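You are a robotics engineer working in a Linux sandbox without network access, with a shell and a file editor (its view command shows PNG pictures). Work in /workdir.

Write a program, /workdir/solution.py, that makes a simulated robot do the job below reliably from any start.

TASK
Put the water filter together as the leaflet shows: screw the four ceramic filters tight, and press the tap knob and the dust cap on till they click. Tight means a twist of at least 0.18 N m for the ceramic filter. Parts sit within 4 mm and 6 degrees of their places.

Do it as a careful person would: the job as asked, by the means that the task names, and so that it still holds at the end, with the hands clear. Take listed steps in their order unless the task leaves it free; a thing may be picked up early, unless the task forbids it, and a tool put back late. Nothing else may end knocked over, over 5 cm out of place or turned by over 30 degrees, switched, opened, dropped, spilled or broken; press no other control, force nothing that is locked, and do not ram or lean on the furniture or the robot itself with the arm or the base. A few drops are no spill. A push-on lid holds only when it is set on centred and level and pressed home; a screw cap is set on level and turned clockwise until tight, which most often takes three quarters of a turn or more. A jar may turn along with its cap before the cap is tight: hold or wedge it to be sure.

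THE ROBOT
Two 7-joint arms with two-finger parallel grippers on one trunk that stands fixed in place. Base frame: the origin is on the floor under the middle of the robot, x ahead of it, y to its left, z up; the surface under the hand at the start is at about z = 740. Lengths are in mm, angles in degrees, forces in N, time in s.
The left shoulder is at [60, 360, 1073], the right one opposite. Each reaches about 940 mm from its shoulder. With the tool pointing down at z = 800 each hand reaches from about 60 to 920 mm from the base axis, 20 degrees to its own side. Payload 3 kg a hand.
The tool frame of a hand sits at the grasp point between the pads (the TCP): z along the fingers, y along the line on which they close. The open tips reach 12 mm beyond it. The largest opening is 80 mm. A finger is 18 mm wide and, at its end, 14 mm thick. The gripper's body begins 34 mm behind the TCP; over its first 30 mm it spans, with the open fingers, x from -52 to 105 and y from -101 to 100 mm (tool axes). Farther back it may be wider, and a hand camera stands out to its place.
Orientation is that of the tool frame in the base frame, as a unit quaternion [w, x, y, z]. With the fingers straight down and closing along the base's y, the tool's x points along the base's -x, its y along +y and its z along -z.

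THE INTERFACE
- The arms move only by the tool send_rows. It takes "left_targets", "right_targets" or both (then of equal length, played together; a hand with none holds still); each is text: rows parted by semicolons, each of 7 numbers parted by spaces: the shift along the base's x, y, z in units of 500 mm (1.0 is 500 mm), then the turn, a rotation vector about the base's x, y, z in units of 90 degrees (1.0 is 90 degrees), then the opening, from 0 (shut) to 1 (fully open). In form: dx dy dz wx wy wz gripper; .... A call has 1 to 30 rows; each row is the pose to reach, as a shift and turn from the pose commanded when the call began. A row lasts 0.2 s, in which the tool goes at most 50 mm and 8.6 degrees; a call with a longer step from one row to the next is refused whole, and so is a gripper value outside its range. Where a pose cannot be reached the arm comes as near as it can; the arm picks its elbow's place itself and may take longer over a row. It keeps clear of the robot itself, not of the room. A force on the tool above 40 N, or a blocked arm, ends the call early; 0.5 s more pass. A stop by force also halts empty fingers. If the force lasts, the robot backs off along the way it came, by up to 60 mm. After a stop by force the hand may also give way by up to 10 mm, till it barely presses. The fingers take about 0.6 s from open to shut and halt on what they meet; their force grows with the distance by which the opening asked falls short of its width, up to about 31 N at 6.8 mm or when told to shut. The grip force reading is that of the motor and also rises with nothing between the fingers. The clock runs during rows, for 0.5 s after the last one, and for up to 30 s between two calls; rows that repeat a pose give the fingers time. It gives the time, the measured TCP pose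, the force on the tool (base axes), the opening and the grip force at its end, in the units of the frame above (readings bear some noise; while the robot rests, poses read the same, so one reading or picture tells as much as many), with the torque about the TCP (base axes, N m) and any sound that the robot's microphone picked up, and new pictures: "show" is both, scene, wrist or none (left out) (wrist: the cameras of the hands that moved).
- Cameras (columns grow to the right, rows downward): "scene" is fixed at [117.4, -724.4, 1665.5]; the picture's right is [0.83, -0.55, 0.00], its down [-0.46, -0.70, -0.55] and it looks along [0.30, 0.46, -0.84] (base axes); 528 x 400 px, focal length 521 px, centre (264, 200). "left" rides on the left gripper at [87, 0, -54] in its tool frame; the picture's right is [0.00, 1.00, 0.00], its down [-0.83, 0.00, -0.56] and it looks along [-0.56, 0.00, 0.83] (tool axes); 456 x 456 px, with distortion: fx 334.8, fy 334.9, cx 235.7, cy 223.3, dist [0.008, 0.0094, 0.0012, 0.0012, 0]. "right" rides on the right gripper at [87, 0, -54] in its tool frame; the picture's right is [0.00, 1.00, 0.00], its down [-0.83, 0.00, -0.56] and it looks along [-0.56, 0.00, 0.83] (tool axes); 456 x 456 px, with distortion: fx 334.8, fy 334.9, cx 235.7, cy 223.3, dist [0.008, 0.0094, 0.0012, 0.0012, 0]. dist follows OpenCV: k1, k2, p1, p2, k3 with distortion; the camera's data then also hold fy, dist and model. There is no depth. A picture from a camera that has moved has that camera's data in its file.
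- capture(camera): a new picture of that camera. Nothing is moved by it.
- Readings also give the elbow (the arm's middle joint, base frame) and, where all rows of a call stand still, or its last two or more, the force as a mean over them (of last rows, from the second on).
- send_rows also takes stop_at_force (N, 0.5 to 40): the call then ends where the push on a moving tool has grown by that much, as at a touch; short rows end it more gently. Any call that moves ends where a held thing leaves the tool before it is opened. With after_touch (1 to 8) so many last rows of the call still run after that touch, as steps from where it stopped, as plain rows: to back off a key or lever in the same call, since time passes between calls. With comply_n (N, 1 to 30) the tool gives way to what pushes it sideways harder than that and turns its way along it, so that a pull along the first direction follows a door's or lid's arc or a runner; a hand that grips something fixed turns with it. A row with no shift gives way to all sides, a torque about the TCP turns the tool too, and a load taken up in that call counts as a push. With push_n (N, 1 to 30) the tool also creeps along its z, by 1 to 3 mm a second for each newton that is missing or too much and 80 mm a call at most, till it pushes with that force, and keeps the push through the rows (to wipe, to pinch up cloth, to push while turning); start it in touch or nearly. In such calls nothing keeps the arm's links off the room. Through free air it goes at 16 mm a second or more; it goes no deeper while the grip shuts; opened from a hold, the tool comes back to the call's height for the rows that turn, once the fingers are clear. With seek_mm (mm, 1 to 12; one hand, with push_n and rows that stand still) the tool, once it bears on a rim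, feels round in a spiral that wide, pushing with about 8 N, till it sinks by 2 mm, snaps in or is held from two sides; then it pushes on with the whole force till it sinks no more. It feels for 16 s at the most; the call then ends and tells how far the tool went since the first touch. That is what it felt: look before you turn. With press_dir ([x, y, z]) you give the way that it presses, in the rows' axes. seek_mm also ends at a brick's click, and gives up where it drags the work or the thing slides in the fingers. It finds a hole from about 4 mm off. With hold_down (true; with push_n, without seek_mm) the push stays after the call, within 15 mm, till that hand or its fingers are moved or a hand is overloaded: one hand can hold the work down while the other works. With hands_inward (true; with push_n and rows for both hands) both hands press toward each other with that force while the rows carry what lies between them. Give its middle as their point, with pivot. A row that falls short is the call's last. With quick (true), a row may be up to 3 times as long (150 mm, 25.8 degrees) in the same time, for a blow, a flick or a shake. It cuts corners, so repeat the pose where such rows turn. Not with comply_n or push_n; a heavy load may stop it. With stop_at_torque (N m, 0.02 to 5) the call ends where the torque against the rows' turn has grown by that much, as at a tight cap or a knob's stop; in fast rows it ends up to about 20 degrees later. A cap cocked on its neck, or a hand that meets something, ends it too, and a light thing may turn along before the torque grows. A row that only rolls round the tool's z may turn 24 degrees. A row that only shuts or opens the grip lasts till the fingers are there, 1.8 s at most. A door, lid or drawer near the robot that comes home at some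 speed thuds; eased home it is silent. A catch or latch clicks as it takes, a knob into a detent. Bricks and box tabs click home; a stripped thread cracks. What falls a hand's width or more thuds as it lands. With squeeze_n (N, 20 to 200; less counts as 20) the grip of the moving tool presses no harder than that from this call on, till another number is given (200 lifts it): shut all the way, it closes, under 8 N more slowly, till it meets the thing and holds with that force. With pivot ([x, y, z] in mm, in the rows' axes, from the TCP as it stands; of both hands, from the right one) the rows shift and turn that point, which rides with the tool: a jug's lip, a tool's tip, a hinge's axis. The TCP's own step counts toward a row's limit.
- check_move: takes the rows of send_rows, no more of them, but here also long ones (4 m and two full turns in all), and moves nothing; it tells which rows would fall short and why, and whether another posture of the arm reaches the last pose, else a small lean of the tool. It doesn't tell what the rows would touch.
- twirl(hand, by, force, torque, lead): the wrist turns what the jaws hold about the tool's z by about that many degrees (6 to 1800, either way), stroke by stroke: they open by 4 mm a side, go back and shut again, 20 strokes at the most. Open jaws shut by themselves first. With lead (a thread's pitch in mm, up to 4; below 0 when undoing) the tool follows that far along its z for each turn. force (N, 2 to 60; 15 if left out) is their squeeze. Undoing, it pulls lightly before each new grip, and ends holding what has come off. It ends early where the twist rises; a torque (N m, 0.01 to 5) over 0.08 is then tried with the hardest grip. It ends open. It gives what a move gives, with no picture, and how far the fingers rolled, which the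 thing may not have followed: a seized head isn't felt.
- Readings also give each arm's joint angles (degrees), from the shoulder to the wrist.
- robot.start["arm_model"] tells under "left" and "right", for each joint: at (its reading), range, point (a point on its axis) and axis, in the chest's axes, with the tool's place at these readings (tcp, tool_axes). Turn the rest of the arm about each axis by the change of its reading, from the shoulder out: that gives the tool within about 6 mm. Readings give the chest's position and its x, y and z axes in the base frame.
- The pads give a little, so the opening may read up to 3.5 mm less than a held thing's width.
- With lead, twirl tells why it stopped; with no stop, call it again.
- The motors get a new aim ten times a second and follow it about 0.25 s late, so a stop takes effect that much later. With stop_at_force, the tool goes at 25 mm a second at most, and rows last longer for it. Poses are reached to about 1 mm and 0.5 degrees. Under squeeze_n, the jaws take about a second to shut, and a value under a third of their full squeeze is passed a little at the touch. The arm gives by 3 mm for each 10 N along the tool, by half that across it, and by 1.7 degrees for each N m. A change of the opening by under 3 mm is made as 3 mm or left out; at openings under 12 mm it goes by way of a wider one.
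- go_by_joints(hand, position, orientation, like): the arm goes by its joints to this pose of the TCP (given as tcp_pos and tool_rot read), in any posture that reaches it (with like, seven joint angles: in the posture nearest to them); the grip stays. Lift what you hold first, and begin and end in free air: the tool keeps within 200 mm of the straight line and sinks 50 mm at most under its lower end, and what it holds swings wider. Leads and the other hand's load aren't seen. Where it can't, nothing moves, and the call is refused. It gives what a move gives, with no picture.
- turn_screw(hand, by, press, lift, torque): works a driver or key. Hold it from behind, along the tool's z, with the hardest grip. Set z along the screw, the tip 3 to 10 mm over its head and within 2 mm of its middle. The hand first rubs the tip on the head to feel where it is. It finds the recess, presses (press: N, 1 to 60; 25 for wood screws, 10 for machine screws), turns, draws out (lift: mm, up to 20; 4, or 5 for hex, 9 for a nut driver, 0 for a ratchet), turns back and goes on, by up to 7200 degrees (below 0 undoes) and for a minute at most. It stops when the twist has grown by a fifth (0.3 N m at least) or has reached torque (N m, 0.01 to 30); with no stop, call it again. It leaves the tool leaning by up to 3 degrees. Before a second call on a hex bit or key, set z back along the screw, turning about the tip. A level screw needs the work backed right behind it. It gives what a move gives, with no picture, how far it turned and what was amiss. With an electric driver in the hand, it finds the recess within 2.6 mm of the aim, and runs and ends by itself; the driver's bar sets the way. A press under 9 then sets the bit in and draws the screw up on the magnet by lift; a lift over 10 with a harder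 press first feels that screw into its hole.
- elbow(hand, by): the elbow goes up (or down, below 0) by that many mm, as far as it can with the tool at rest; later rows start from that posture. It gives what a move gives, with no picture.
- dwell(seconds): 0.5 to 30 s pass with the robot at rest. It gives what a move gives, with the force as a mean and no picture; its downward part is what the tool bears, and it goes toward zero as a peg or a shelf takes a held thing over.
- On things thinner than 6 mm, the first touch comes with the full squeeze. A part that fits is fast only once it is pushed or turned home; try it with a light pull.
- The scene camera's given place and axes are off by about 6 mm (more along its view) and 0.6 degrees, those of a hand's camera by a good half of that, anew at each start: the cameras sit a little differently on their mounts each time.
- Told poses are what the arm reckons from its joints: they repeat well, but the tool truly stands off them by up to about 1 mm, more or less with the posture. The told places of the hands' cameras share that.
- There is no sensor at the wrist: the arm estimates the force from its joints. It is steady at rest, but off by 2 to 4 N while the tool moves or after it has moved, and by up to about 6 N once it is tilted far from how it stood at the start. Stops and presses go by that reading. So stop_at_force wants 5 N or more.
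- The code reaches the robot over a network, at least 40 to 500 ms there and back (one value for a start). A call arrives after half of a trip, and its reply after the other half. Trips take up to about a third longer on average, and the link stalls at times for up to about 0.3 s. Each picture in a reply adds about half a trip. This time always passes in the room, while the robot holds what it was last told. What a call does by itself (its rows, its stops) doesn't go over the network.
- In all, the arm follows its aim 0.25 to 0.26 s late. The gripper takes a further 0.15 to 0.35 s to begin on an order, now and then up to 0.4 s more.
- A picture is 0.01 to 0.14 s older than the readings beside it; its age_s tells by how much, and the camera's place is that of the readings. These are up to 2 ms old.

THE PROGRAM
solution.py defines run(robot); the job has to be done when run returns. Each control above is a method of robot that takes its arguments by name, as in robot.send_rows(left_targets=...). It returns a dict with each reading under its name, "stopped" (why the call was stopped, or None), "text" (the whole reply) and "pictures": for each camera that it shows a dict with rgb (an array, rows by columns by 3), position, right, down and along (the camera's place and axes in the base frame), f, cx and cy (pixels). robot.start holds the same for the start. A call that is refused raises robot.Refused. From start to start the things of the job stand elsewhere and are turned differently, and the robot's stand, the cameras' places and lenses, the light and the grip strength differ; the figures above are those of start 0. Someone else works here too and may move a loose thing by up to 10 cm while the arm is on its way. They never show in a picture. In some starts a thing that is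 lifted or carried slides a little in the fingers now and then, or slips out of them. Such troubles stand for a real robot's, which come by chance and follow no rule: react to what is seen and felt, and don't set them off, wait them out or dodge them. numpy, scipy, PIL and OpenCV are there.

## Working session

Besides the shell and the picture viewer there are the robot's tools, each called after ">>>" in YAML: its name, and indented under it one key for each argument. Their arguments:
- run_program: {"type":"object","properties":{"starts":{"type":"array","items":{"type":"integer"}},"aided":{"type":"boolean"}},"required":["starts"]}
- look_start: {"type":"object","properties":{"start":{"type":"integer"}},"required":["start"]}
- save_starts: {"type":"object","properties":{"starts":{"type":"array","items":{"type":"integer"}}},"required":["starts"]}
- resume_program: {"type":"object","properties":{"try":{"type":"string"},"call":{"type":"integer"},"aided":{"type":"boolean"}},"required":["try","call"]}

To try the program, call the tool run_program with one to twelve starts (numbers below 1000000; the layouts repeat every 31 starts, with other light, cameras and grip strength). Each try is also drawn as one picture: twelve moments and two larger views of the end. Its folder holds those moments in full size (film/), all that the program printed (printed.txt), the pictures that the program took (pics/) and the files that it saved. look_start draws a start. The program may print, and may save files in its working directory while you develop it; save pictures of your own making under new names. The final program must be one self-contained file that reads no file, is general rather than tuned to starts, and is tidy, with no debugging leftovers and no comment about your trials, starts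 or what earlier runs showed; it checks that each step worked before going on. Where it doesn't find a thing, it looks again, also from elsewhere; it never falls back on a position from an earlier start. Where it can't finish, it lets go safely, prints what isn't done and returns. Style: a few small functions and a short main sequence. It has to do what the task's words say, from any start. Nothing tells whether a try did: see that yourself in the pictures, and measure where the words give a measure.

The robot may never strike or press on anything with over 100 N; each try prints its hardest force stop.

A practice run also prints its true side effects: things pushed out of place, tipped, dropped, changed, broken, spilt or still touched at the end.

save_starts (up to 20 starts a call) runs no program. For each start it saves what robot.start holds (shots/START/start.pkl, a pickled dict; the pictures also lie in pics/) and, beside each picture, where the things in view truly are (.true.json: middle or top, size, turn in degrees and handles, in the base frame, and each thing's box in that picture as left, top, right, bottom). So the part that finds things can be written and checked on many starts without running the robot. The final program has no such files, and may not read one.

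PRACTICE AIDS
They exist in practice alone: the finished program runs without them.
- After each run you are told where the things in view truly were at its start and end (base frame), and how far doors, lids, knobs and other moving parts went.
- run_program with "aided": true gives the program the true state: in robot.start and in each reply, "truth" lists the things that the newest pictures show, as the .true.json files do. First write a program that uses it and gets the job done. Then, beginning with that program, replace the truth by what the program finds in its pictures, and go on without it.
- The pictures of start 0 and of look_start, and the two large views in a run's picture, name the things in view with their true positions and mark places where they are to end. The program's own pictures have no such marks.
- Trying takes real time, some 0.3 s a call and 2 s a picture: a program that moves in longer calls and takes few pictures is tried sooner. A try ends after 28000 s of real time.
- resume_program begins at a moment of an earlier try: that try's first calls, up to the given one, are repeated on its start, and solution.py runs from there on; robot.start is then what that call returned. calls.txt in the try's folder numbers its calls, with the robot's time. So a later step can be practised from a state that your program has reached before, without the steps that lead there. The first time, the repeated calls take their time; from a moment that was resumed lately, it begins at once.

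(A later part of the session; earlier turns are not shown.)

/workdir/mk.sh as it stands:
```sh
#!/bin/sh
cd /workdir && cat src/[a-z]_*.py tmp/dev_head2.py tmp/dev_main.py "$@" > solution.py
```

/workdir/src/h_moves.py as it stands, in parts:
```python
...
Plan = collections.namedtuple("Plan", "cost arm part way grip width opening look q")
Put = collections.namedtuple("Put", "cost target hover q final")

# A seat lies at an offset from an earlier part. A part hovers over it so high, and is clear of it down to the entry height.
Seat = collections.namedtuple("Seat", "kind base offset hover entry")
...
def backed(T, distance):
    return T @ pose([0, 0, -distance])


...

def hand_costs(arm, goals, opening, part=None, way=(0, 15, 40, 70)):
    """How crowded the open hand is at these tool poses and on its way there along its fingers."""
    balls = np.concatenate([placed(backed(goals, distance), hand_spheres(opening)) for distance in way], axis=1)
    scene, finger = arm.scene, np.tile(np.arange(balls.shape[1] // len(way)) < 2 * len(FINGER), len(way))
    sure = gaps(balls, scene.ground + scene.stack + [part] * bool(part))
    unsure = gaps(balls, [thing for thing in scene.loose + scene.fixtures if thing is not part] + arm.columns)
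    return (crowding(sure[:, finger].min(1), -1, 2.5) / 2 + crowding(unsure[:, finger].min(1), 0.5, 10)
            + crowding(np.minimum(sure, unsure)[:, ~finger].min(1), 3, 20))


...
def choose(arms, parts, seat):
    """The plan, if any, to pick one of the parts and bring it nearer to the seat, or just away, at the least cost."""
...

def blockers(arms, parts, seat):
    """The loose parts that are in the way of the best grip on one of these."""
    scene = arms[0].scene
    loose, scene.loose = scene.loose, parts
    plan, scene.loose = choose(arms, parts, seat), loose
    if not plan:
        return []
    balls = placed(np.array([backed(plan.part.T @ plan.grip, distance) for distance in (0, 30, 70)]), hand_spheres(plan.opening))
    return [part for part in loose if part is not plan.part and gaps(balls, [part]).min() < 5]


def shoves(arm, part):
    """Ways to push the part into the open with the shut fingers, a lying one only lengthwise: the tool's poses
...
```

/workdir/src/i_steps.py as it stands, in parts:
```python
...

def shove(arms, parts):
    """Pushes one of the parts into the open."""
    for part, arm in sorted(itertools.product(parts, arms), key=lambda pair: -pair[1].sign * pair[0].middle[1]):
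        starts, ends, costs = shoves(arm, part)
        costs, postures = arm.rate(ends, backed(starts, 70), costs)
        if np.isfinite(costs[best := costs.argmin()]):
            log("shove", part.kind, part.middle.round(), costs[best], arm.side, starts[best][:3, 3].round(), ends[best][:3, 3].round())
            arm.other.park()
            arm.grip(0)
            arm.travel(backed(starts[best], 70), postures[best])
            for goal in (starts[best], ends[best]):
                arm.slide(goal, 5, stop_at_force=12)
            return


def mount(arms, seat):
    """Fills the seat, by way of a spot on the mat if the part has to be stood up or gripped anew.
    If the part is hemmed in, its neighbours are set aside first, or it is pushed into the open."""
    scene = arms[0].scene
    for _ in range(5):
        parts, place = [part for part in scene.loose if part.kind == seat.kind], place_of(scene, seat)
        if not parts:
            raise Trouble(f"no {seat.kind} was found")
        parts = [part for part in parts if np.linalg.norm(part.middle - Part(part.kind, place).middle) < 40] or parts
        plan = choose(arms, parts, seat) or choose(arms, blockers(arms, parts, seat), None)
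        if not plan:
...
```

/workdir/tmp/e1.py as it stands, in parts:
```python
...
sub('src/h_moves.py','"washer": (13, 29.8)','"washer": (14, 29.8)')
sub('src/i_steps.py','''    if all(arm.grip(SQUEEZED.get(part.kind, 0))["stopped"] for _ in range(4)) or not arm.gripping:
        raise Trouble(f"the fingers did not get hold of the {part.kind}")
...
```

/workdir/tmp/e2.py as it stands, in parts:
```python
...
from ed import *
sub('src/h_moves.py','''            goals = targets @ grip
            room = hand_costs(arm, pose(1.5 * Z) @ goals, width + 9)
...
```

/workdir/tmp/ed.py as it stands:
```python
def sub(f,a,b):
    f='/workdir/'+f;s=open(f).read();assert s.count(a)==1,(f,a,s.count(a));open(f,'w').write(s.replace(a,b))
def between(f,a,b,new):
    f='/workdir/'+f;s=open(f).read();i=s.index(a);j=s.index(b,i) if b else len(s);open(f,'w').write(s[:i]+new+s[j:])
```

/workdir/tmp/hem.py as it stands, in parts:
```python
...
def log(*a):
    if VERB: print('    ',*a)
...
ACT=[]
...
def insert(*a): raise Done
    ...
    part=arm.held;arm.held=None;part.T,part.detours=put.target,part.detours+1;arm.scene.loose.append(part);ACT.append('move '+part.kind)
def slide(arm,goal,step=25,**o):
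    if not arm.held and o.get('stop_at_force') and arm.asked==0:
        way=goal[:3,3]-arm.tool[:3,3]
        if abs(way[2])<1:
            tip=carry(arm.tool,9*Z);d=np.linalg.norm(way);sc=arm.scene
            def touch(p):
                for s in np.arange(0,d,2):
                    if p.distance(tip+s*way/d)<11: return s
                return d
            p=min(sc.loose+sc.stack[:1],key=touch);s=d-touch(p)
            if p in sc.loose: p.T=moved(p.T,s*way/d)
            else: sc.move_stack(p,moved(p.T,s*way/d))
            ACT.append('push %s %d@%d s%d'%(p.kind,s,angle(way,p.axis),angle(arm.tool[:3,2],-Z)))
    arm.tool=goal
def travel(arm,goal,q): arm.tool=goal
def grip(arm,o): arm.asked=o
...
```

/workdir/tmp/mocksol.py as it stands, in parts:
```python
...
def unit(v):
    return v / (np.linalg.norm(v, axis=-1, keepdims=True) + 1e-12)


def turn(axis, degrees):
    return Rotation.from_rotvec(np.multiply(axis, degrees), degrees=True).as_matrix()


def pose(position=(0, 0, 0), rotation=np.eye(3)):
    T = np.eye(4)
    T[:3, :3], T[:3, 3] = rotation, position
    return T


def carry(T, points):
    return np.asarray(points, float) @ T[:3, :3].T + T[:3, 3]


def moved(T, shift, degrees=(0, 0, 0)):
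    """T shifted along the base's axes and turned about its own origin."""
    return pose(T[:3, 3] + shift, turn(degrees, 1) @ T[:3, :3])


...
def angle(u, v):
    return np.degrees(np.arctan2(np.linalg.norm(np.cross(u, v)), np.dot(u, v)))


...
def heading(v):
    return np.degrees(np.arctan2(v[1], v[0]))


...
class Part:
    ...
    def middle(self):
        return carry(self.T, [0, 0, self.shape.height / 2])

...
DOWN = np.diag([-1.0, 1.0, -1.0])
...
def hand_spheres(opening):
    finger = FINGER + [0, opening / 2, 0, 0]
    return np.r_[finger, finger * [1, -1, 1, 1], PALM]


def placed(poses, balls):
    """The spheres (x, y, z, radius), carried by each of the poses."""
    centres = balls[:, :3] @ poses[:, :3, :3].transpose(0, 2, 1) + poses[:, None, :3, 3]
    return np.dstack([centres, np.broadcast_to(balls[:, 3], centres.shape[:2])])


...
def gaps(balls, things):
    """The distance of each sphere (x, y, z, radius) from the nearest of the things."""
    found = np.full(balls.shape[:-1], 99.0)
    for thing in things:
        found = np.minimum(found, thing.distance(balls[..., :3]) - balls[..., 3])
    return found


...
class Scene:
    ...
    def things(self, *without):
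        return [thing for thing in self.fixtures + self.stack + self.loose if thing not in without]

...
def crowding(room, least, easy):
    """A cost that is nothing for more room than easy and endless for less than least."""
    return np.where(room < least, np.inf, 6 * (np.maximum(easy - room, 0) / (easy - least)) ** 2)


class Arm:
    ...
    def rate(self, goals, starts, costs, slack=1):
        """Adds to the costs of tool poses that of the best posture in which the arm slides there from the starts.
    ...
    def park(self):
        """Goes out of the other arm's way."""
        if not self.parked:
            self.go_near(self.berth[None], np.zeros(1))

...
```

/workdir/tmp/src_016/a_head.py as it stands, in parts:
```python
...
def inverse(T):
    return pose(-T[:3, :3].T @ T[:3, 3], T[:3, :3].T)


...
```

```bash
cd /workdir && cat src/b_parts.py
```

```text
# ---------------------------------------------------------------- the parts

# Middle and reach of each colour in log(red / green), log(blue / green) and brightness.
COLOURS = {"pale": (0.01, -0.07, 200, 0.13, 0.16, 155), "black": (-0.05, -0.04, 15, 0.2, 0.18, 58),
           "red": (0.9, -0.2, 80, 0.55, 0.4, 200), "blue": (-0.5, 0.35, 80, 0.42, 0.23, 200),
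           "yellow": (0.12, -0.95, 80, 0.25, 0.5, 200), "brown": (0.15, -0.28, 70, 0.13, 0.17, 100),
           "tint": (-0.26, 0.05, 110, 0.19, 0.12, 200), "green": (-0.25, -0.18, 80, 0.16, 0.13, 200)}


class Shape:
    """Solids of revolution with parallel axes. A solid is (x, y, profile); a profile runs
    anticlockwise through corners (radius, height, colour of the face that follows)."""

    def __init__(self, *solids, clear=False):
        self.solids, self.clear, self.fields, self.colours = solids, clear, [], []
        faces, rings = [], []
        for x, y, profile in solids:
            corners = np.array([corner[:2] for corner in profile], float)
            normals = unit(np.roll(corners, -1, 0) - corners)[:, ::-1] * [1, -1]
            for i, (r, h, colour) in enumerate(profile):
                r1, h1 = corners[(i + 1) % len(corners)]
                if r or r1:
                    faces.append([x, y, r, h, r1, h1, *normals[i]])
                    self.colours.append(list(COLOURS).index(colour) if colour else -1)
                if r:
                    rings.append([x, y, r, h, *normals[i], *normals[i - 1]])
            inside = np.zeros((400, 220), np.uint8)
            cv2.fillPoly(inside, [np.round(corners + [0, 120]).astype(np.int32)], 1)
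            field = ndimage.distance_transform_edt(1 - inside) - ndimage.distance_transform_edt(inside) + inside
            self.fields.append((x, y, field))
        self.faces, self.rings = np.array(faces), np.array(rings)
        self.radius, self.height = self.rings[:, 2].max(), self.rings[:, 3].max()
        self.skin, self.normals, face = self.on_faces(max(4, self.radius / 8))
        self.telling = list(set(self.colours) - {-1, 0}) or [0]
        self.colours = np.array(self.colours)[face]

    @staticmethod
    def around(rows, angles):
        """Points and normals for rows of (x, y, radius, height, normal's radial and axial part)."""
        x, y, r, h, radial, axial = rows.T
        c, s = np.cos(angles), np.sin(angles)
        return np.c_[x + r * c, y + r * s, h], np.c_[radial * c, radial * s, axial]

    @staticmethod
    def spread(counts):
        """For so many samples on each item: the item's index and the sample's place in 0..1."""
        index = np.repeat(np.arange(len(counts)), counts)
        return index, (np.arange(len(index)) - (np.cumsum(counts) - counts)[index] + 0.5) / counts[index]

    def along_faces(self, step):
        f = self.faces
        index, part = self.spread(np.maximum(np.linalg.norm(f[:, 4:6] - f[:, 2:4], axis=1) // step, 1).astype(int))
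        f = f[index]
        return np.c_[f[:, :2], f[:, 2:4] + part[:, None] * (f[:, 4:6] - f[:, 2:4]), f[:, 6:]], index

    def on_faces(self, step):
        """Points all over the surface, with their normals and the faces that they lie on."""
        rows, face = self.along_faces(step)
        index, part = self.spread(np.maximum(6.3 * rows[:, 2] // step, 3).astype(int))
        return *self.around(rows[index], 2 * np.pi * part), face[index]

    def outline(self, eye, step):
        """Points, tangents, normals and weights of the rims and of the silhouette as seen from eye."""
        index, part = self.spread(np.maximum(6.3 * self.rings[:, 2] // step, 8).astype(int))
        rims, after = self.around(self.rings[index, :6], 2 * np.pi * part)
        before = self.around(self.rings[index][:, [0, 1, 2, 3, 6, 7]], 2 * np.pi * part)[1]
        crease = (before * (eye - rims)).sum(1) * (after * (eye - rims)).sum(1) > 0
        rim_tangents = np.c_[-np.sin(2 * np.pi * part), np.cos(2 * np.pi * part), 0 * part]
        rows = self.along_faces(step)[0]
        rows = rows[rows[:, 4] > 0.05]
        away = eye[:2] - rows[:, :2]
        cosine = (rows[:, 2] - rows[:, 5] * (eye[2] - rows[:, 3]) / rows[:, 4]) / (np.linalg.norm(away, axis=1) + 1e-6)
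        rows, away, cosine = (a[np.abs(cosine) < 1] for a in (rows, away, cosine))
        angles = (np.arctan2(away[:, 1], away[:, 0]) + np.outer([-1, 1], np.arccos(cosine))).ravel()
        sides, side_normals = self.around(np.tile(rows, (2, 1)), angles)
        side_tangents = np.cross(side_normals, np.c_[-np.sin(angles), np.cos(angles), 0 * angles])
        return (np.r_[rims, sides], np.r_[rim_tangents, side_tangents], np.r_[unit(before + after), side_normals],
                np.r_[np.where(crease, 0.4 - 0.4 * (before * after).sum(1), 1), np.ones(len(sides))])

    def hides(self, points, eye):
        """Whether the shape lies between each point and the eye."""
        hidden = np.zeros(len(points), bool)
        rays = eye - points
        middle = [0, 0, self.height / 2] - points
        near = np.linalg.norm(np.cross(unit(rays), middle), axis=1) < 1.2 * np.hypot(self.radius, self.height / 2)
        if self.clear or not near.any():
            return hidden
        x, y, r0, h0, r1, h1 = self.faces[:, :6].T
        ox, oy, oh = points[near, :1] - x, points[near, 1:2] - y, points[near, 2:] - h0
        dx, dy, dh = rays[near, :1], rays[near, 1:2], rays[near, 2:] + 1e-9
        flat = h0 == h1
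        rise, spread = np.where(flat, 1, h1 - h0), np.where(flat, r1 - r0, 1)
        r, dr = r0 + oh * (r1 - r0) / rise, dh * (r1 - r0) / rise
        a, b, c = dx * dx + dy * dy - dr * dr + 1e-9, ox * dx + oy * dy - r * dr, ox * ox + oy * oy - r * r
        root = b * b - a * c
        t = np.where(flat, -oh / dh, (np.array([-1, 1])[:, None, None] * np.sqrt(np.abs(root)) - b) / a)
        part = np.where(flat, (np.hypot(ox + t * dx, oy + t * dy) - r0) / spread, (oh + t * dh) / rise)
        hidden[near] = ((flat | (root > 0)) & (part >= 0) & (part <= 1) & (t > 0) & (t < 1)).any((0, 2))
        return hidden

    def lowest(self, rotation):
        """The height of the lowest point when the shape is turned so about its origin."""
        return (self.rings[:, [0, 1, 3]] @ rotation[2] - self.rings[:, 2] * np.hypot(*rotation[2, :2])).min()

    def distance(self, points):
        found = np.inf
        for x, y, field in self.fields:
            row = np.clip(points[..., 2] + 120.5, 0, 399).astype(int)
            column = np.minimum(np.hypot(points[..., 0] - x, points[..., 1] - y) + 0.5, 219).astype(int)
            found = np.minimum(found, field[row, column])
        return found


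def solid(colour, *corners, at=(0, 0)):
    """A solid of one colour; a corner that names a colour changes it from there on."""
    profile = []
    for r, h, *name in corners:
        colour = name[0] if name else colour
        profile.append((r, h, colour))
    return *at, profile


def cartridge(colour, nub):
    return Shape(solid(colour, (0, 0), (19.9, 0), (19.9, 55), (15, 59), (9, 59, nub), (9, 79), (8, 80), (0, 80)))


STUDS = [(30, 30), (-30, 30), (-30, -30), (30, -30)]
TAP, SOCKETS = (98, 0), {"black": (0, -32), "beige": (0, 32)}
SOCKET = (21.3, 50), (26.3, 50), (26.3, 70), (22.3, 70)
SHAPES = {
    "tank": Shape(solid("blue", (0, 0), (75, 0), (75, 44, None), (75, 140), (71.7, 140), (71.7, 50, "pale"), (0, 50)),
                  solid("pale", (0, 33), (4.5, 33), (4.5, 54), (13, 54), (13, 84), (9.5, 84), (8, 60), (0, 60), at=TAP),
                  solid("black", *SOCKET, at=SOCKETS["black"]), solid("brown", *SOCKET, at=SOCKETS["beige"])),
    "knob": Shape(solid("pale", (0, 0), (6.3, 0), (7.2, 3), (7.2, 20, "red"), (12.8, 20), (12.8, 32), (11, 34), (0, 34))),
    "black": cartridge("black", "black"),
    "beige": cartridge("brown", "brown"),
    "plate": Shape(solid("blue", (0, 0), (71, 0), (71, 7), (79.2, 7), (79.2, 22.6), (76, 22.6), (76, 11), (6.9, 11),
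                         (6.9, 41), (0, 41)),
                   *[solid("pale", (0, 11), (5, 11), (5, 31), (4, 32), (0, 32), at=stud) for stud in STUDS]),
    "washer": Shape(solid("red", (6.7, 0), (14.9, 0), (14.9, 8), (6.7, 8))),
    "filter": Shape(solid("pale", (0, 16), (5.5, 16), (7.3, 0), (18.9, 0), (18.9, 11.5), (18.4, 56.5), (14, 62.5),
                          (12.8, 62.5), (12.8, 78.3), (11.1, 80), (0, 80))),
    "clear": Shape(solid("tint", (71.8, 0), (74.9, 0), (74.9, 98), (71.8, 98)), clear=True),
    "lid": Shape(solid("blue", (23.2, 0), (71, 0), (71, 7), (78, 7), (78, 11), (27, 11), (27, 27), (23.2, 27))),
    "cup": Shape(solid("pale", (0, 0), (20.3, 0), (21, 14), (27, 14), (27, 27), (19.3, 27), (17.4, 4), (0, 4))),
    "plug": Shape(solid("yellow", (0, 0), (14.5, 0), (16.5, 2), (16.5, 33), (14.5, 35), (0, 35))),
    "cap": Shape(solid("black", (0, 14), (18, 14), (18, 0), (27, 0), (27, 17), (24, 20), (0, 20))),
}


class Part:
    def __init__(self, kind, T, shape=None):
        self.kind, self.shape, self.T, self.detours = kind, shape or SHAPES[kind], T, 0

    @property
    def axis(self):
        return self.T[:3, 2]

    @property
    def middle(self):
        return carry(self.T, [0, 0, self.shape.height / 2])

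    def hides(self, points, eye):
        back = inverse(self.T)
        return self.shape.hides(carry(back, points), carry(back, eye))

    def distance(self, points):
        return self.shape.distance(carry(inverse(self.T), points))


def joined(parts):
    """The shape of upright parts taken together, in the frame of the first."""
    return Shape(*[(x + dx, y + dy, [(r, h + z, colour) for r, h, colour in profile])
                   for part in parts for x, y, z in carry(inverse(parts[0].T), [part.T[:3, 3]])
                   for dx, dy, profile in part.shape.solids], clear=parts[0].shape.clear)


class Block:
    """A box with the given half sizes about the origin of T, and a margin to be kept round it."""

    def __init__(self, T, half, margin=0):
        self.T, self.half, self.margin = T, np.array(half), margin

    def hides(self, points, eye):
        points, eye = carry(inverse(self.T), points), carry(inverse(self.T), eye)
        crossings = (np.array([-self.half, self.half])[:, None] - points) / (eye - points + 1e-9)
        return np.maximum(crossings.min(0).max(1), 0) < np.minimum(crossings.max(0).min(1), 1)

    def distance(self, points):
        beyond = np.abs(carry(inverse(self.T), points)) - self.half
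        return np.linalg.norm(np.maximum(beyond, 0), axis=-1) + np.minimum(beyond.max(-1), 0) - self.margin
```

```bash
cd /workdir && cat src/d_arm.py | head -50; cat tmp/ed.py; cat tmp/dev_head2.py tmp/dev_main.py; cat tmp/knob_only.py; ls runs/051_start323; head -30 runs/051_start323/calls.txt; cp -r src tmp/bak_051
```

```text
# ---------------------------------------------------------------- the arms

def spheres(radius, xs, ys, zs):
    return [(x, y, z, radius) for x in xs for y in ys for z in zs]


DOWN = np.diag([-1.0, 1.0, -1.0])
FINGER = np.array(spheres(3, (-6, 0, 6), (3, 7, 11), (9, 3, -3, -8)) + [(0, 12, -15, 9), (0, 17, -23, 9), (0, 17, -30, 10)])
PALM = np.array(spheres(10, (-9, 9), np.linspace(-91, 91, 15), (-44,)) + spheres(22, (0,), np.linspace(-80, 80, 9), (-62, -85))
                + spheres(11, (-41,), (-7, 7), (-51, -62, -73)) + spheres(46, (0,), (0,), (-145, -185, -225))
                + [(90, 0, -61, 23), (65, 0, -73, 10), (45, 0, -83, 10), (0, -65, -122, 28), (0, 80, -112, 20)])


def hand_spheres(opening):
    finger = FINGER + [0, opening / 2, 0, 0]
    return np.r_[finger, finger * [1, -1, 1, 1], PALM]


def placed(poses, balls):
    """The spheres (x, y, z, radius), carried by each of the poses."""
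    centres = balls[:, :3] @ poses[:, :3, :3].transpose(0, 2, 1) + poses[:, None, :3, 3]
    return np.dstack([centres, np.broadcast_to(balls[:, 3], centres.shape[:2])])


class Linkage:
    """Kinematics of one arm, for many postures (joint angles in degrees) at once."""
    REST, EASY = np.array([10, 5, 0, 115, 0, 60, -45]), np.array([90, 70, 60, 70, 90, 80, 200])

    def __init__(self, start, side):
        model, chest = start["arm_model"][side], pose(start["chest position"], np.transpose(start["chest axes"]))
        self.zero, (self.low, self.high) = np.array(model["at"]), np.transpose(model["range"])
        self.points, self.axes = carry(chest, model["point"]), unit(model["axis"] @ chest[:3, :3].T)
        self.tool = chest @ pose(model["tcp"], Rotation.from_matrix(np.transpose(model["tool_axes"])).as_matrix())

    def forward(self, q):
        T, points, axes = np.tile(np.eye(4), (len(q), 1, 1)), [], []
        for point, axis, change in zip(self.points, self.axes, (q - self.zero).T):
            points.append(T[:, :3, :3] @ point + T[:, :3, 3])
            axes.append(T[:, :3, :3] @ axis)
            T[:, :3, :3] = T[:, :3, :3] @ turn(np.outer(change, axis), 1)
            T[:, :3, 3] = points[-1] - T[:, :3, :3] @ point
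        return T @ self.tool, np.stack(points, 1), np.stack(axes, 1)

    def overrun(self, q):
        """How far, in tens of degrees, each joint is into the last stretch before a limit."""
        return (np.maximum(q - self.high + 25, 0) + np.minimum(q - self.low - 25, 0)) / 10

    def strain(self, q):
        straight, flipped = np.maximum(60 - q[:, 3], 0) / 15, np.maximum(np.abs(q[:, 4]) - 80, 0) / 15
def sub(f,a,b):
    f='/workdir/'+f;s=open(f).read();assert s.count(a)==1,(f,a,s.count(a));open(f,'w').write(s.replace(a,b))
def between(f,a,b,new):
    f='/workdir/'+f;s=open(f).read();i=s.index(a);j=s.index(b,i) if b else len(s);open(f,'w').write(s[:i]+new+s[j:])


import pickle,time,os,hashlib,glob
LOG=open('log.txt','w');T00=time.process_time();W00=time.time()
def log(*a):
    print('%4d'%(time.process_time()-T00),*[round(float(x),2) if isinstance(x,(float,np.floating)) else x for x in a],file=LOG,flush=True)
np.set_printoptions(suppress=True,linewidth=170)
SHOTS=[];TRUTH=[];CALLS=[0];ARMS=[]
def snapshot(robot):
    s=ARMS[0].scene
    return dict(mat=(s.mat.T,s.mat.half),leaf=[(b.T,b.half) for b in s.fixtures],stack=[(p.kind,p.T) for p in s.stack],loose=[(p.kind,p.T) for p in s.loose],
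        arms={a.side:dict(pads=a.camera.pads,tilt=a.camera.tilt,gains=a.camera.gains,asked=a.asked,held=a.held and (a.held.kind,a.held.T),grasp=a.grasp) for a in ARMS},
        start={k:v for k,v in robot.start.items() if k in('arm_model','chest position','chest axes')},calls=CALLS[0])
def restore(d,arms):
    s=arms[0].scene;s.mat=Block(*d['mat']);s.fixtures=[Block(*b) for b in d['leaf']];s.stack=[Part(*p) for p in d['stack']];s.loose=[Part(*p) for p in d['loose']]
    for a in arms:
        e=d['arms'][a.side];a.camera.pads,a.camera.tilt,a.camera.gains,a.asked,a.grasp=e['pads'],e['tilt'],e['gains'],e['asked'],e['grasp'];a.held=e['held'] and Part(*e['held'])
def checkpoint(robot,name):
    pickle.dump(snapshot(robot),open('state_%d.pkl'%CALLS[0],'wb'));log('==',name,'wall',int(time.time()-W00),'call',CALLS[0])
def hook(robot):
    capture,oldview=robot.capture,Arm.view;got=[0]
    class Proxy:
        def __getattr__(s,k): return getattr(robot,k)
        def capture(s,**a): got[0]=capture(**a);return got[0]
    def view(self):
        self.robot=Proxy();v=oldview(self);c=got[0];p=c['pictures'][self.side];CALLS[0]+=1
        if 'truth' in c: TRUTH[:]=c['truth']
        pickle.dump(dict(side=self.side,pic=p,tool=self.tool,q=self.q,opening=self.opening,gains=self.camera.gains,pads=self.camera.pads,tilt=self.camera.tilt,truth=c.get('truth'),snap=snapshot(robot),
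             held=self.held and (self.held.kind,self.tool@self.grasp),parts=[(t.kind,t.T) for t in (self.scene.stack+self.scene.loose if self.scene else [])]),open('v%03d.pkl'%len(SHOTS),'wb'))
        SHOTS.append(0);LOG.write('v%d'%(len(SHOTS)-1))
        return v
    Arm.view=view
    oldcheck=check_grasp
    def check(arm,view):
        oldcheck(arm,view)
        t=[t for t in TRUTH if np.linalg.norm(t['centre']-arm.held.middle)<15]
        if t: log('     truth-est',(t[0]['centre']-arm.held.middle).round(1),'tilt',t[0]['tilt'],round(angle(arm.held.axis,Z)))
    globals()['check_grasp']=check
    old=Arm.call
    def call(self,control,**a):
        try: r=old(self,control,**a)
        except Trouble as e:
            log('  REFUSED',control,self.q.round().tolist(),'->',np.round(a.get('like',0)).tolist(),np.round(a.get('position',0)).tolist(),e);raise
        CALLS[0]+=1
        snd=[l for l in r['text'].split('\n') if l.startswith('heard')]
        if r['stopped'] or snd or control not in('send_rows','go_by_joints'): log('  call',CALLS[0],control,{k:v for k,v in a.items() if 'targets' not in k and k not in('position','like','orientation')},'|',(r['stopped'] or '')[:95],snd,r[self.side+'_contact_force'],self.tool[:3,3].round(1))
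        self.last=r
        return r
    Arm.call=call

# dev wrappers
_survey,_mount,_run=survey,mount,run
def survey(arms):
    robot=arms[0].robot;scene=arms[0].scene;ARMS[:]=arms
    key='/workdir/tmp/cache3_'+hashlib.md5(np.round(robot.start['pictures']['right']['position']+robot.start['pictures']['left']['position'],1).tobytes()).hexdigest()[:8]+'.pkl'
    if RESUME: restore(RESUME[0],arms);SEATS[:]=SEATS[len(scene.stack)-1:]
    elif USE_CACHE and os.path.exists(key): restore(pickle.load(open(key,'rb')),arms)
    else:
        _survey(arms);pickle.dump(snapshot(robot),open(key,'wb'))
    log([(p.kind,*p.middle.round().astype(int).tolist()) for p in scene.stack+scene.loose])
    log('leaflet',[carry(b.T,box_corners((-b.half[0],b.half[0]),(-140,),(100,))).round().tolist() for b in scene.fixtures])
def mount(arms,seat):
    checkpoint(arms[0].robot,seat[:3]);_mount(arms,seat)
    if TRUTH and seat.kind in('clear','cap'):
        two_views([a for a in arms if not a.parked][0])
        log('truth',[(t['name'][-9:],*np.round(t['centre']).astype(int).tolist(),int(t['yaw']),t['tilt']) for t in TRUTH if (t['centre'][2]>810 and 'washer' not in t['name'])])
_centre=centre
def centre(arms):
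    checkpoint(arms[0].robot,('centre',0));_centre(arms)
    if TRUTH: log('final',[(t['name'][-9:],*np.round(t['centre']).astype(int).tolist(),int(t['yaw'])) for t in TRUTH if (t['centre'][2]>810 and t['name'][-4:] in('tank','late',' lid',' cup',' cap'))])
RESUME=[];USE_CACHE=True
def run(robot):
    if robot.start['time_s']>0:
        d=pickle.load(open(open('/workdir/tmp/resume.txt').read().strip(),'rb'));d=d.get('snap',d);CALLS[0]=d['calls'];RESUME.append(d)
        robot.start={**robot.start,**d['start'],'pictures':pickle.load(open('/workdir/shots/0/start.pkl','rb'))['pictures']}
    hook(robot);_run(robot);log('end',CALLS[0])

SEATS[:] = SEATS[:1]
def centre(arms): pass
calls.txt
film
film.png
pics
printed.txt
solution.py
1 2.2 s go_by_joints
2 4.8 s go_by_joints
3 5.1 s capture
4 7.7 s go_by_joints
5 10.1 s go_by_joints
6 10.4 s capture
7 13.2 s go_by_joints
8 13.5 s capture
9 15.9 s go_by_joints
10 16.1 s capture
11 18.7 s go_by_joints
12 18.9 s capture
13 21.4 s go_by_joints
14 21.7 s capture
15 24.2 s go_by_joints
16 24.5 s capture
17 27.8 s go_by_joints
18 31.0 s go_by_joints
19 31.2 s capture
20 34.3 s go_by_joints
21 34.6 s capture
22 37.2 s go_by_joints
23 37.4 s capture
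24 39.8 s go_by_joints
25 40.1 s capture
26 42.9 s go_by_joints
27 43.2 s capture
28 58.6 s go_by_joints
29 58.9 s capture
30 61.5 s go_by_joints
```

```bash
cd /workdir && cat > tmp/p1.py <<'EOF'
import sys;sys.path.insert(0,'/workdir/tmp')
from ed import *
sub('src/h_moves.py','''Put = collections.namedtuple("Put", "cost target hover q final")
''','''Put = collections.namedtuple("Put", "cost target hover q final")
Push = collections.namedtuple("Push", "cost arm part start shift q")
''')
between('src/h_moves.py','def blockers(',None,'''def shoves(arm, pushed, part):
    """Ways for the shut fingers to get the part into the open by pushing either itself, rather lengthwise if it lies,
    or the tank. Gives the tool's poses at the start, the shifts from there and the costs."""
    scene, whole, ways = arm.scene, pushed is not part, []
    skin, balls = (np.insert(carry(thing.T, thing.shape.skin), 3, 0, axis=1) for thing in (pushed, part))
    height, slants = (40, range(30, 76, 15)) if whole else (min(np.ptp(skin[:, 2]) / 2 + 2, 16), range(-45, 46, 15))
    hands = [turn(Z, yaw) @ turn(Y, slant) @ DOWN for yaw in range(0, 360, 15) for slant in slants]
    along, crowd = (scene.stack, scene.stack) if whole else ([part], scene.stack + scene.fixtures)
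    for yaw in range(0, 360, 30):
        ahead = turn(Z, heading(pushed.axis) + yaw) @ X
        behind = pushed.middle + ahead * ((-pushed.shape.radius if whole else ((skin[:, :3] - pushed.middle) @ ahead).min()) - 22)
        starts = np.array([backed(pose([*behind[:2], skin[:, 2].min() + height], hand), 9) for hand in hands])
        costs = np.maximum(hand_costs(arm, starts, 0, part), hand_costs(arm, pose(6 * ahead) @ starts, 0, part, way=(0,)))
        for shift in np.outer(range(20, 61 if whole else 121, 20), ahead):
            starts, costs = starts[np.isfinite(costs)], costs[np.isfinite(costs)]
            if not len(starts):
                break
            costs = np.maximum(costs, hand_costs(arm, pose(shift + 10 * ahead) @ starts, 0, way=(0,), without=along)
                               + crowding(gaps(skin + [*shift, 0], scene.things(*along)).min(), -2, 5))
            room = gaps(balls + np.r_[-shift if whole else shift, 0], crowd).min()
            margin = (scene.mat.half - np.abs(carry(inverse(scene.mat.T), pushed.middle + shift)))[:2].min()
            extra = crowding(margin, 60, 85) + 12 - 4 * scene.mishaps if whole else max(20 - margin, 0) / 3
            rolling = 25 * abs(np.cross(pushed.axis, ahead)[2])
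            ways.append((starts, np.tile(shift + 10 * ahead, (len(starts), 1)),
                         costs + 3 * crowding(room, 20, 70) + extra + rolling + 600 / np.linalg.norm(shift)))
    return ways


def push_plan(arms, parts):
    """The best push, if any, that gets one of the parts into the open."""
    scene, best = arms[0].scene, Push(np.inf, *[None] * 5)
    for part, arm in itertools.product(parts, arms):
        for pushed in [part, scene.stack[0]][:1 + (gaps(np.r_[part.middle, 0], scene.stack) < 60)]:
            if ways := shoves(arm, pushed, part):
                starts, shifts, costs = map(np.concatenate, zip(*ways))
                ends = np.array([moved(start, shift) for start, shift in zip(starts, shifts)]).reshape(-1, 4, 4)
                costs, postures = arm.rate(ends, backed(starts, 70), np.where(costs < best.cost, costs, np.inf))
                if costs[i := costs.argmin()] < best.cost:
                    best = Push(costs[i], arm, pushed, starts[i], shifts[i], postures[i])
    if best.arm: log("push", best.part.kind, best.part.middle.round(), best.cost, best.arm.side, best.start[:3, 3].round(), best.shift.round())
    return best if best.arm else None


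def blockers(arms, parts, seat):
    """The loose parts that are in the way of the best grip on one of these, or else of the best push."""
    scene = arms[0].scene
    loose, scene.loose = scene.loose, parts
    plan = choose(arms, parts, seat)
    push, scene.loose = None if plan else push_plan(arms, parts), loose
    if plan:
        balls = placed(np.array([backed(plan.part.T @ plan.grip, distance) for distance in (0, 30, 70)]), hand_spheres(plan.opening))
    elif push:
        swept = np.r_[placed(np.array([push.start, backed(push.start, 70)]), hand_spheres(0)).reshape(-1, 4),
                      np.insert(carry(push.part.T, push.part.shape.skin), 3, 0, axis=1)]
        balls = swept + np.outer(np.linspace(0, 1, 6), [*push.shift, 0])[:, None]
    else:
        return []
    return [part for part in loose if part is not (plan or push).part and gaps(balls, [part]).min() < 5]
''')
sub('src/h_moves.py','''def hand_costs(arm, goals, opening, part=None, way=(0, 15, 40, 70)):''','''def hand_costs(arm, goals, opening, part=None, way=(0, 15, 40, 70), without=()):''')
sub('src/h_moves.py','''    sure = gaps(balls, scene.ground + scene.stack + [part] * bool(part))
    unsure = gaps(balls, [thing for thing in scene.loose + scene.fixtures if thing is not part] + arm.columns)
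''','''    sure = gaps(balls, [thing for thing in scene.ground + scene.stack + [part] * bool(part) if thing not in without])
    unsure = gaps(balls, scene.things(part, *scene.stack, *without) + arm.columns)
''')
between('src/i_steps.py','def shove(','def mount(','''def shove(push):
    """Pushes a part or the tank along the mat."""
    arm = push.arm
    arm.other.park()
    arm.grip(0)
    arm.travel(backed(push.start, 70), push.q)
    arm.slide(push.start, 5, stop_at_force=12)
    arm.slide(moved(arm.tool, push.shift), 5, stop_at_force=12 if push.part in arm.scene.loose else 20)
    shift = (arm.tool - push.start)[:3, 3] * (1, 1, 0)
    for part in [push.part] if push.part in arm.scene.loose else arm.scene.stack:
        part.T = moved(part.T, unit(shift) * max(np.linalg.norm(shift) - 10, 0))


''')
sub('src/i_steps.py','''            shove(arms, parts)
''','''            if push := push_plan(arms, parts):
                shove(push)
''')
sub('src/i_steps.py','''If the part is hemmed in, its neighbours are set aside first, or it is pushed into the open."""''','''If the part is hemmed in, its neighbours are set aside first, or it and the stack are pushed apart."""''')
# harness: shove itself now moves the estimate
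s=open('/workdir/tmp/hem.py').read()
i=s.index('def slide(arm');j=s.index('def travel(')
s=s[:i]+'''def slide(arm,goal,step=25,**o): arm.tool=goal
_shove=shove
def shove(push):
    _shove(push);ACT.append('push %s %d@%d s%d c%d'%(push.part.kind,np.linalg.norm(push.shift)-9,angle(push.shift,push.part.axis),angle(push.start[:3,2],-Z),push.cost))
'''+s[j:]
open('/workdir/tmp/hem.py','w').write(s)
EOF
python tmp/p1.py && export OMP_NUM_THREADS=1 OPENBLAS_NUM_THREADS=1 && (timeout 250 python tmp/hem.py 324a 324b 0 11 27 > tmp/h1.txt 2>&1 & timeout 250 python tmp/hem.py 323_0 323_45 323_90 323_180 > tmp/h2.txt 2>&1; wait; cat tmp/h1.txt tmp/h2.txt)
```

```text
ok 324a filter r148 az-37 ax128 n['cup', 'plug', 'lid'] m0 ['move filter', 'move filter'] 9s
ok 324b filter r99 az-65 ax112 n['cup', 'plug', 'lid'] m1 ['move plug', 'move cup', 'push filter 121@29 s29 c28', 'move filter'] 49s
ok 0 plug r132 az4 ax161 n['cap'] m1 ['push tank 61@90 s59 c28', 'move plug', 'move plug', 'move plug'] 41s
ok 11 knob r108 az4 ax138 n['lid', 'washer', 'cup'] m1 ['push tank 61@90 s59 c27', 'move cup', 'move lid', 'move knob'] 25s
ok 27 knob r111 az-110 ax91 n['filter', 'beige'] m1 ['move beige', 'move beige', 'push tank 61@90 s59 c25', 'move filter', 'move knob'] 33s
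ok 323_0 knob r92 az-6 ax173 n['black', 'beige', 'plate'] m2 ['move washer', 'push tank 61@90 s59 c32', 'move black', 'move cup', 'push knob 61@180 s29 c23'] 51s
ok 323_45 knob r92 az-6 ax128 n['black', 'beige', 'plate'] m1 ['move black', 'move cup', 'move washer', 'push tank 61@90 s59 c30', 'move beige', 'move knob'] 55s
ok 323_90 knob r92 az-6 ax83 n['black', 'beige', 'plate'] m1 ['move washer', 'push tank 61@90 s59 c29'] 21s
ok 323_180 knob r92 az-6 ax6 n['black', 'beige', 'plate'] m1 ['move black', 'move cup', 'move washer', 'push tank 61@90 s59 c31'] 50s
```

```bash
cd /workdir && ./mk.sh tmp/knob_only.py && python -m py_compile solution.py
```

```text
(no output)
```

>>> run_program:
  starts: [323]

```text
start 323: the program ran to its end; ended at 312 s after 140 calls; force stops 0; side effects: none; picture: runs/052_start323/film.png
truly, at the start (base frame, mm): steel filter tank middle [522.0, 120.0, 819.0], turned -90.0 degrees; black cartridge middle [336.0, 62.0, 789.0], turned -90.0 degrees; beige cartridge middle [316.0, 4.0, 789.0], turned 4.0 degrees; blue filter plate middle [645.0, 386.0, 769.0], turned 100.0 degrees; red rubber washer middle [626.0, -206.0, 753.0], turned 139.0 degrees; red rubber washer middle [315.0, -153.0, 753.0], turned -118.0 degrees; red rubber washer middle [568.0, -21.0, 753.0], turned 156.0 degrees; red rubber washer middle [354.0, -396.0, 744.0], turned -129.0 degrees; clear upper tank middle [576.0, 603.0, 796.0], turned -75.0 degrees; blue filter lid middle [383.0, 427.0, 762.0], turned 92.0 degrees; white filler cup middle [383.0, 204.0, 762.0], turned -163.0 degrees; yellow felt plug middle [329.0, 572.0, 766.0], turned -18.0 degrees; red tap knob middle [387.0, 71.0, 762.0], turned -77.0 degrees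; ceramic filter middle [426.0, -55.0, 767.0], turned -159.0 degrees; ceramic filter middle [525.0, -125.0, 767.0], turned -107.0 degrees; ceramic filter middle [477.0, -304.0, 767.0], turned 107.0 degrees
truly, at the end (base frame, mm): steel filter tank middle [523.0, 120.0, 819.0], turned -90.0 degrees; black cartridge middle [501.0, 290.0, 789.0], turned -60.0 degrees; beige cartridge middle [316.0, 4.0, 789.0], turned 4.0 degrees; blue filter plate middle [645.0, 386.0, 769.0], turned 100.0 degrees; red rubber washer middle [626.0, -206.0, 753.0], turned 139.0 degrees; red rubber washer middle [315.0, -153.0, 753.0], turned -118.0 degrees; red rubber washer middle [568.0, -21.0, 753.0], turned 156.0 degrees; red rubber washer middle [354.0, -396.0, 744.0], turned -129.0 degrees; clear upper tank middle [576.0, 603.0, 796.0], turned -75.0 degrees; white filler cup middle [383.0, 204.0, 762.0], turned -163.0 degrees; red tap knob middle [442.0, 120.0, 831.0], turned 176.0 degrees; ceramic filter middle [427.0, -54.0, 767.0], turned -159.0 degrees; ceramic filter middle [525.0, -123.0, 768.0], turned -107.0 degrees; ceramic filter middle [477.0, -302.0, 768.0], turned 107.0 degrees; ceramic filter middle [631.0, -287.0, 768.0], turned 141.0 degrees; black dust cap middle [342.0, -85.0, 759.0], turned -82.0 degrees
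The water filter is put together.
```

```bash
cd /workdir; cat runs/052_start323/log.txt | cut -c1-220; ls runs/052_start323 | head -20; cat tmp/inj1.py; cat runs/051_start323/printed.txt; sed -n 60,140p runs/051_start323/calls.txt | tr '\n' ';'; echo; sed -n 60,100p runs/052_start323/calls.txt | tr '\n' ';'
```

```text
v0v1v2v3v4v5v6v7v8v9v10v11  20 tank [-180. -180.    0.] [0.58 0.58 0.07]
v12v13v14v15  22 calibration right 0.69 [2.05 2.42 1.25] [-0.22 -0.   -0.01]
v16v17v18v19  25 calibration left 0.63 [1.12 2.07 8.45] [-0.04  0.11  0.01]
  30 base tank 0.69 [ 1.2 -1.9 -0.7 -0.  -0.   0.1]
  30 turn [-0.  -0.1  0.2  0.  -0.  -0. ]
  87 [('tank', 540, 119, 817), ('plate', 643, 387, 769), ('lid', 382, 428, 761), ('clear', 575, 604, 796), ('filter', 525, -126, 768), ('filter', 426, -56, 768), ('filter', 632, -289, 766), ('filter', 477, -305, 768), ('
  87 leaflet [[[707.0, 16.0, 741.0], [697.0, -434.0, 741.0]]]
  87 == ('knob', 'tank', (98, 0, 64)) wall 118 call 52
  91 plan knob [387.  69. 762.] 22.12 7.04 right 90.0 [ 40.  20.  13. 129. -10.  33.  47.]
  93 plan black [336.  63. 789.] 11.2 1.55 left 0.0 [ 26.  -9.  23. 155.   6.  34. -23.]
v20  94 look black 0.71 0.71 [-0.1 -0.6 -0.2 -0.  -0.   0. ]
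v21  95 look black 0.63 0.56 [-0.1 -0.1 -0.3 -0.   0.  -0. ]
  95 gripped 17.4 18 [-0.1 -0.  -0.2]
v22  95 grasp black 0.6 [-0.1 -0.2 -1.8  0.1 -0.1  0. ] opening 17.4
  95 put 9.37 False [500. 290. 749.] [  8.   4.   1. 148.  -1.  28. -26.]
v23  97 grasp black 0.77 [ 0.1  0.1 -0.1  0.   0.   0. ] opening 17.4
  97   call 68 send_rows {'stop_at_force': 8} | stopped in row 14 (left hand): the force on the tool changed by as much as was asked; the comma [] [-0.2, 0.4, 0.7] [500.6 290.3 824.7]
  97 down [ 0.6  0.4  1.8  0.1  0.1 -0. ]
  99 plan knob [387.  69. 762.] 23.48 7.04 right 90.0 [ 40.  20.  13. 129. -10.  33.  47.]
v24 101 look knob 0.62 0.62 [ 2.3  0.5 -0.7  1.2  0.3 -0.8]
v25 101 look knob 0.6 0.57 [ 0.4  0.4 -0.8 -0.  -0.   0.1]
 101 gripped 33.3 34 [-0.1  0.  -0.8]
v26 102 grasp knob 0.65 [-0.  -0.8  0.6  0.  -0.   0. ] opening 33.3
 102 put 16.23 False [ 508. -225.  762.] [ 14.  16.   4. 144.  -3.  20.  -9.]
v27 104 grasp knob 0.53 [-0.1 -0.   0.2  0.1 -0.  -0. ] opening 33.3
 104   call 88 send_rows {'stop_at_force': 8} | stopped in row 14 (right hand): the force on the tool changed by as much as was asked; the comm [] [-0.4, -0.4, 2.1] [ 499.5 -209.   762.7]
 104 down [ 0.1  0.4 -1.1 -0.1 -0.2  0. ]
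 107 plan knob [ 500. -210.  762.] 12.81 6.4 right 64.0 [ 23.  12.   7. 142. -49.  38. -48.]
v28v29 109 base tank 0.71 [ 0.3 -0.2 -0.1 -0.   0.  -0.1]
 110 turn [-0.   0.   0.1 -0.  -0.  -0. ]
 111   REFUSED go_by_joints [137.0, 68.0, -72.0, 124.0, -3.0, 30.0, 98.0] -> [138.0, 66.0, -75.0, 125.0, -4.0, 31.0, 96.0] [396.0, 131.0, 940.0] the right arm refused: it found no way there; nothing moved
 112   REFUSED go_by_joints [137.0, 68.0, -72.0, 124.0, -3.0, 30.0, 98.0] -> [147.0, 57.0, -92.0, 122.0, -8.0, 42.0, 83.0] [396.0, 131.0, 1110.0] the right arm refused: it found no way there; nothing moved
v30 113 look knob 0.65 0.71 [-0.   1.  -1.9 -1.5 -0.9 -0.6]
v31 113 look knob 0.62 0.57 [-0.  -0.   1.   1.5  0.8  0.3]
 113 gripped 24.7 25.6 [0.4 0.  0.2]
v32 113 grasp knob 0.52 [-0.3 -0.1  0.5  0.  -0.  -0. ] opening 24.7
 113 put 6.75 True [443. 119. 811.] [131.  71. -70. 123.  -1.  25.  97.]
v33 115 grasp knob 0.48 [-0.4 -0.1  0.5  0.  -0.  -0. ] opening 24.4
 117 base tank 0.68 [-0.   0.1  0.  -0.   0.   0. ]
 117 turn [-0.   0.   0.1 -0.  -0.  -0. ]
v34 117 grasp knob 0.42 [-0.  -0.   0.1  0.  -0.  -0. ] opening 24.4
 119 base tank 0.66 [ 0.1 -0.   0.  -0.   0.   0. ]
 119 turn [-0.  0.  0. -0.  0. -0.]
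 119   call 127 send_rows {'stop_at_force': 10} | stopped in row 14 (right hand): the force on the tool changed by as much as was asked; the comm [] [0.7, 2.7, -0.9] [435.1 120.8 845.2]
 119 down [-0.5 -0.2  2.3  0.3  0.1 -0.1] -0.9
 119   call 128 send_rows {'stop_at_force': 26} | stopped in row 12 (right hand): the force on the tool changed by as much as was asked; the comm [] [-3.3, 1.4, 2.7] [435.1 120.8 845.1]
v35v36 120 inspect knob 0.66 [-1.   0.4  0.  -0.  -0.   0. ]
 120   call 137 send_rows {'stop_at_force': 26} | stopped in row 14 (right hand): the force on the tool changed by as much as was asked; the comm ['heard: snap'] [-0.7, 1.3, 1.6] [435.  122.6 860.1]
 120 end 138
calls.txt
film
film.png
log.txt
pics
printed.txt
solution.py
state_52.pkl
v000.pkl
v001.pkl
v002.pkl
v003.pkl
v004.pkl
v005.pkl
v006.pkl
v007.pkl
v008.pkl
v009.pkl
v010.pkl
v011.pkl

_m2=mount;FIRST=[1]
def mount(arms,seat):
    if FIRST: FIRST.pop();raise Trouble("injected")
    _m2(arms,seat)
Trouble: the hand did not get to the black
Trouble: the knob could not be gripped where it was
Trouble: the knob could not be gripped where it was
Trouble: the knob could not be gripped where it was
Trouble: the knob could not be gripped where it was
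Trouble: the knob could not be gripped where it was
Trouble: the knob could not be gripped where it was
Trouble: the knob could not be gripped where it was
Not done: the step 'mount' kept failing; knob not mounted; beige not mounted; black not mounted; plate not mounted; washer not mounted; washer not mounted; washer not mounted; washer not mounted; filter not mounted; filter not mounted; filter not mounted; filter not mounted; clear not mounted; lid not mounted; cup not mounted; plug not mounted; cap not mounted
60 143.3 s send_rows;61 144.9 s send_rows;62 147.5 s send_rows;63 150.0 s go_by_joints;64 150.2 s capture;65 153.2 s go_by_joints;66 153.4 s capture;67 156.4 s go_by_joints;68 156.7 s capture;69 159.6 s go_by_joints;70 159.9 s capture;71 176.8 s send_rows;72 178.4 s send_rows;73 181.0 s send_rows;74 184.6 s go_by_joints;75 186.8 s go_by_joints;76 187.1 s capture;77 190.2 s go_by_joints;78 191.9 s go_by_joints;79 192.2 s capture;80 195.1 s go_by_joints;81 196.8 s go_by_joints;82 197.2 s capture;83 199.9 s go_by_joints;84 201.7 s go_by_joints;85 202.0 s capture;86 217.0 s send_rows;87 218.6 s send_rows;88 221.2 s send_rows;89 224.1 s go_by_joints;90 224.3 s capture;91 226.9 s go_by_joints;92 227.1 s capture;93 231.4 s go_by_joints;94 233.7 s go_by_joints;95 236.0 s go_by_joints;96 238.3 s go_by_joints;97 238.6 s capture;98 242.5 s go_by_joints;99 244.6 s go_by_joints;100 246.7 s go_by_joints;101 248.8 s go_by_joints;102 250.9 s go_by_joints;103 251.2 s capture;104 263.1 s go_by_joints;105 266.0 s go_by_joints;106 266.2 s capture;107 268.6 s go_by_joints;108 268.9 s capture;109 271.7 s go_by_joints;110 272.0 s capture;111 275.1 s go_by_joints;112 275.4 s capture;113 278.9 s go_by_joints;114 279.2 s capture;115 283.3 s go_by_joints;116 285.9 s go_by_joints;117 290.1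 s go_by_joints;118 290.4 s capture;119 293.4 s go_by_joints;120 293.7 s capture;121 296.8 s go_by_joints;122 297.0 s capture;123 299.9 s go_by_joints;124 300.2 s capture;125 302.8 s go_by_joints;126 303.1 s capture;127 328.7 s send_rows;128 330.5 s send_rows;129 333.1 s send_rows;130 336.1 s go_by_joints;131 338.1 s go_by_joints;132 340.1 s go_by_joints;133 340.4 s capture;134 343.4 s go_by_joints;135 345.2 s go_by_joints;136 345.4 s capture;137 349.0 s go_by_joints;138 349.3 s capture;139 352.9 s go_by_joints;140 353.3 s capture;
60 145.3 s send_rows;61 147.1 s send_rows;62 147.4 s capture;63 150.6 s go_by_joints;64 151.9 s go_by_joints;65 153.1 s go_by_joints;66 154.6 s go_by_joints;67 154.8 s capture;68 158.9 s send_rows;69 160.5 s send_rows;70 163.2 s send_rows;71 168.9 s go_by_joints;72 171.7 s send_rows;73 174.6 s go_by_joints;74 176.5 s go_by_joints;75 177.6 s go_by_joints;76 177.8 s capture;77 182.2 s send_rows;78 182.6 s capture;79 186.5 s send_rows;80 188.5 s send_rows;81 190.3 s send_rows;82 190.5 s capture;83 193.9 s go_by_joints;84 195.6 s go_by_joints;85 198.0 s go_by_joints;86 200.2 s go_by_joints;87 200.5 s capture;88 204.6 s send_rows;89 206.2 s send_rows;90 208.9 s send_rows;91 214.7 s send_rows;92 216.8 s go_by_joints;93 219.1 s go_by_joints;94 222.6 s go_by_joints;95 224.6 s go_by_joints;96 226.5 s go_by_joints;97 227.7 s go_by_joints;98 228.0 s capture;99 229.3 s send_rows;100 229.6 s capture;
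```

```bash
cd /workdir && echo /workdir/runs/052_start323/state_52.pkl > tmp/resume.txt && ./mk.sh tmp/knob_only.py tmp/inj1.py && python -m py_compile solution.py
```

```text
(no output)
```

>>> resume_program:
  try: "051_start323"
  call: 62

```text
start 323: the program ran to its end; ended at 821 s after 282 calls; force stops 0; side effects: none; picture: runs/053_start323/film.png
truly, at the start (base frame, mm): steel filter tank middle [522.0, 120.0, 819.0], turned -90.0 degrees; black cartridge middle [336.0, 62.0, 789.0], turned -90.0 degrees; beige cartridge middle [316.0, 4.0, 789.0], turned 4.0 degrees; blue filter plate middle [645.0, 386.0, 769.0], turned 100.0 degrees; red rubber washer middle [626.0, -206.0, 753.0], turned 139.0 degrees; red rubber washer middle [315.0, -153.0, 753.0], turned -118.0 degrees; red rubber washer middle [568.0, -21.0, 753.0], turned 156.0 degrees; red rubber washer middle [354.0, -396.0, 744.0], turned -129.0 degrees; clear upper tank middle [576.0, 603.0, 796.0], turned -75.0 degrees; blue filter lid middle [383.0, 427.0, 762.0], turned 92.0 degrees; white filler cup middle [383.0, 204.0, 762.0], turned -163.0 degrees; yellow felt plug middle [329.0, 572.0, 766.0], turned -18.0 degrees; red tap knob middle [387.0, 71.0, 762.0], turned -77.0 degrees; ceramic filter middle [426.0, -55.0, 767.0], turned -159.0 degrees; ceramic filter middle [525.0, -125.0, 767.0], turned -107.0 degrees; ceramic filter middle [477.0, -304.0, 767.0], turned 107.0 degrees
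truly, at the end (base frame, mm): steel filter tank middle [509.0, 28.0, 819.0], turned -102.0 degrees; black cartridge middle [522.0, 231.0, 789.0], turned -90.0 degrees; beige cartridge middle [316.0, 4.0, 789.0], turned 4.0 degrees; blue filter plate middle [645.0, 386.0, 769.0], turned 100.0 degrees; red rubber washer middle [626.0, -206.0, 753.0], turned 139.0 degrees; red rubber washer middle [315.0, -153.0, 753.0], turned -118.0 degrees; red rubber washer middle [520.0, -209.0, 753.0], turned 96.0 degrees; red rubber washer middle [354.0, -396.0, 744.0], turned -129.0 degrees; clear upper tank middle [576.0, 603.0, 796.0], turned -75.0 degrees; blue filter lid middle [383.0, 427.0, 762.0], turned 92.0 degrees; white filler cup middle [419.0, -189.0, 762.0], turned 167.0 degrees; red tap knob middle [430.0, 44.0, 831.0], turned 152.0 degrees; ceramic filter middle [427.0, -54.0, 767.0], turned -159.0 degrees; ceramic filter middle [525.0, -123.0, 768.0], turned -107.0 degrees; ceramic filter middle [477.0, -302.0, 768.0], turned 107.0 degrees; ceramic filter middle [631.0, -287.0, 768.0], turned 141.0 degrees
Trouble: injected
Trouble: no grip brings the knob to its seat
Trouble: the knob could not be gripped where it was
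Trouble: the knob does not sit as it should
The water filter is put together.
```

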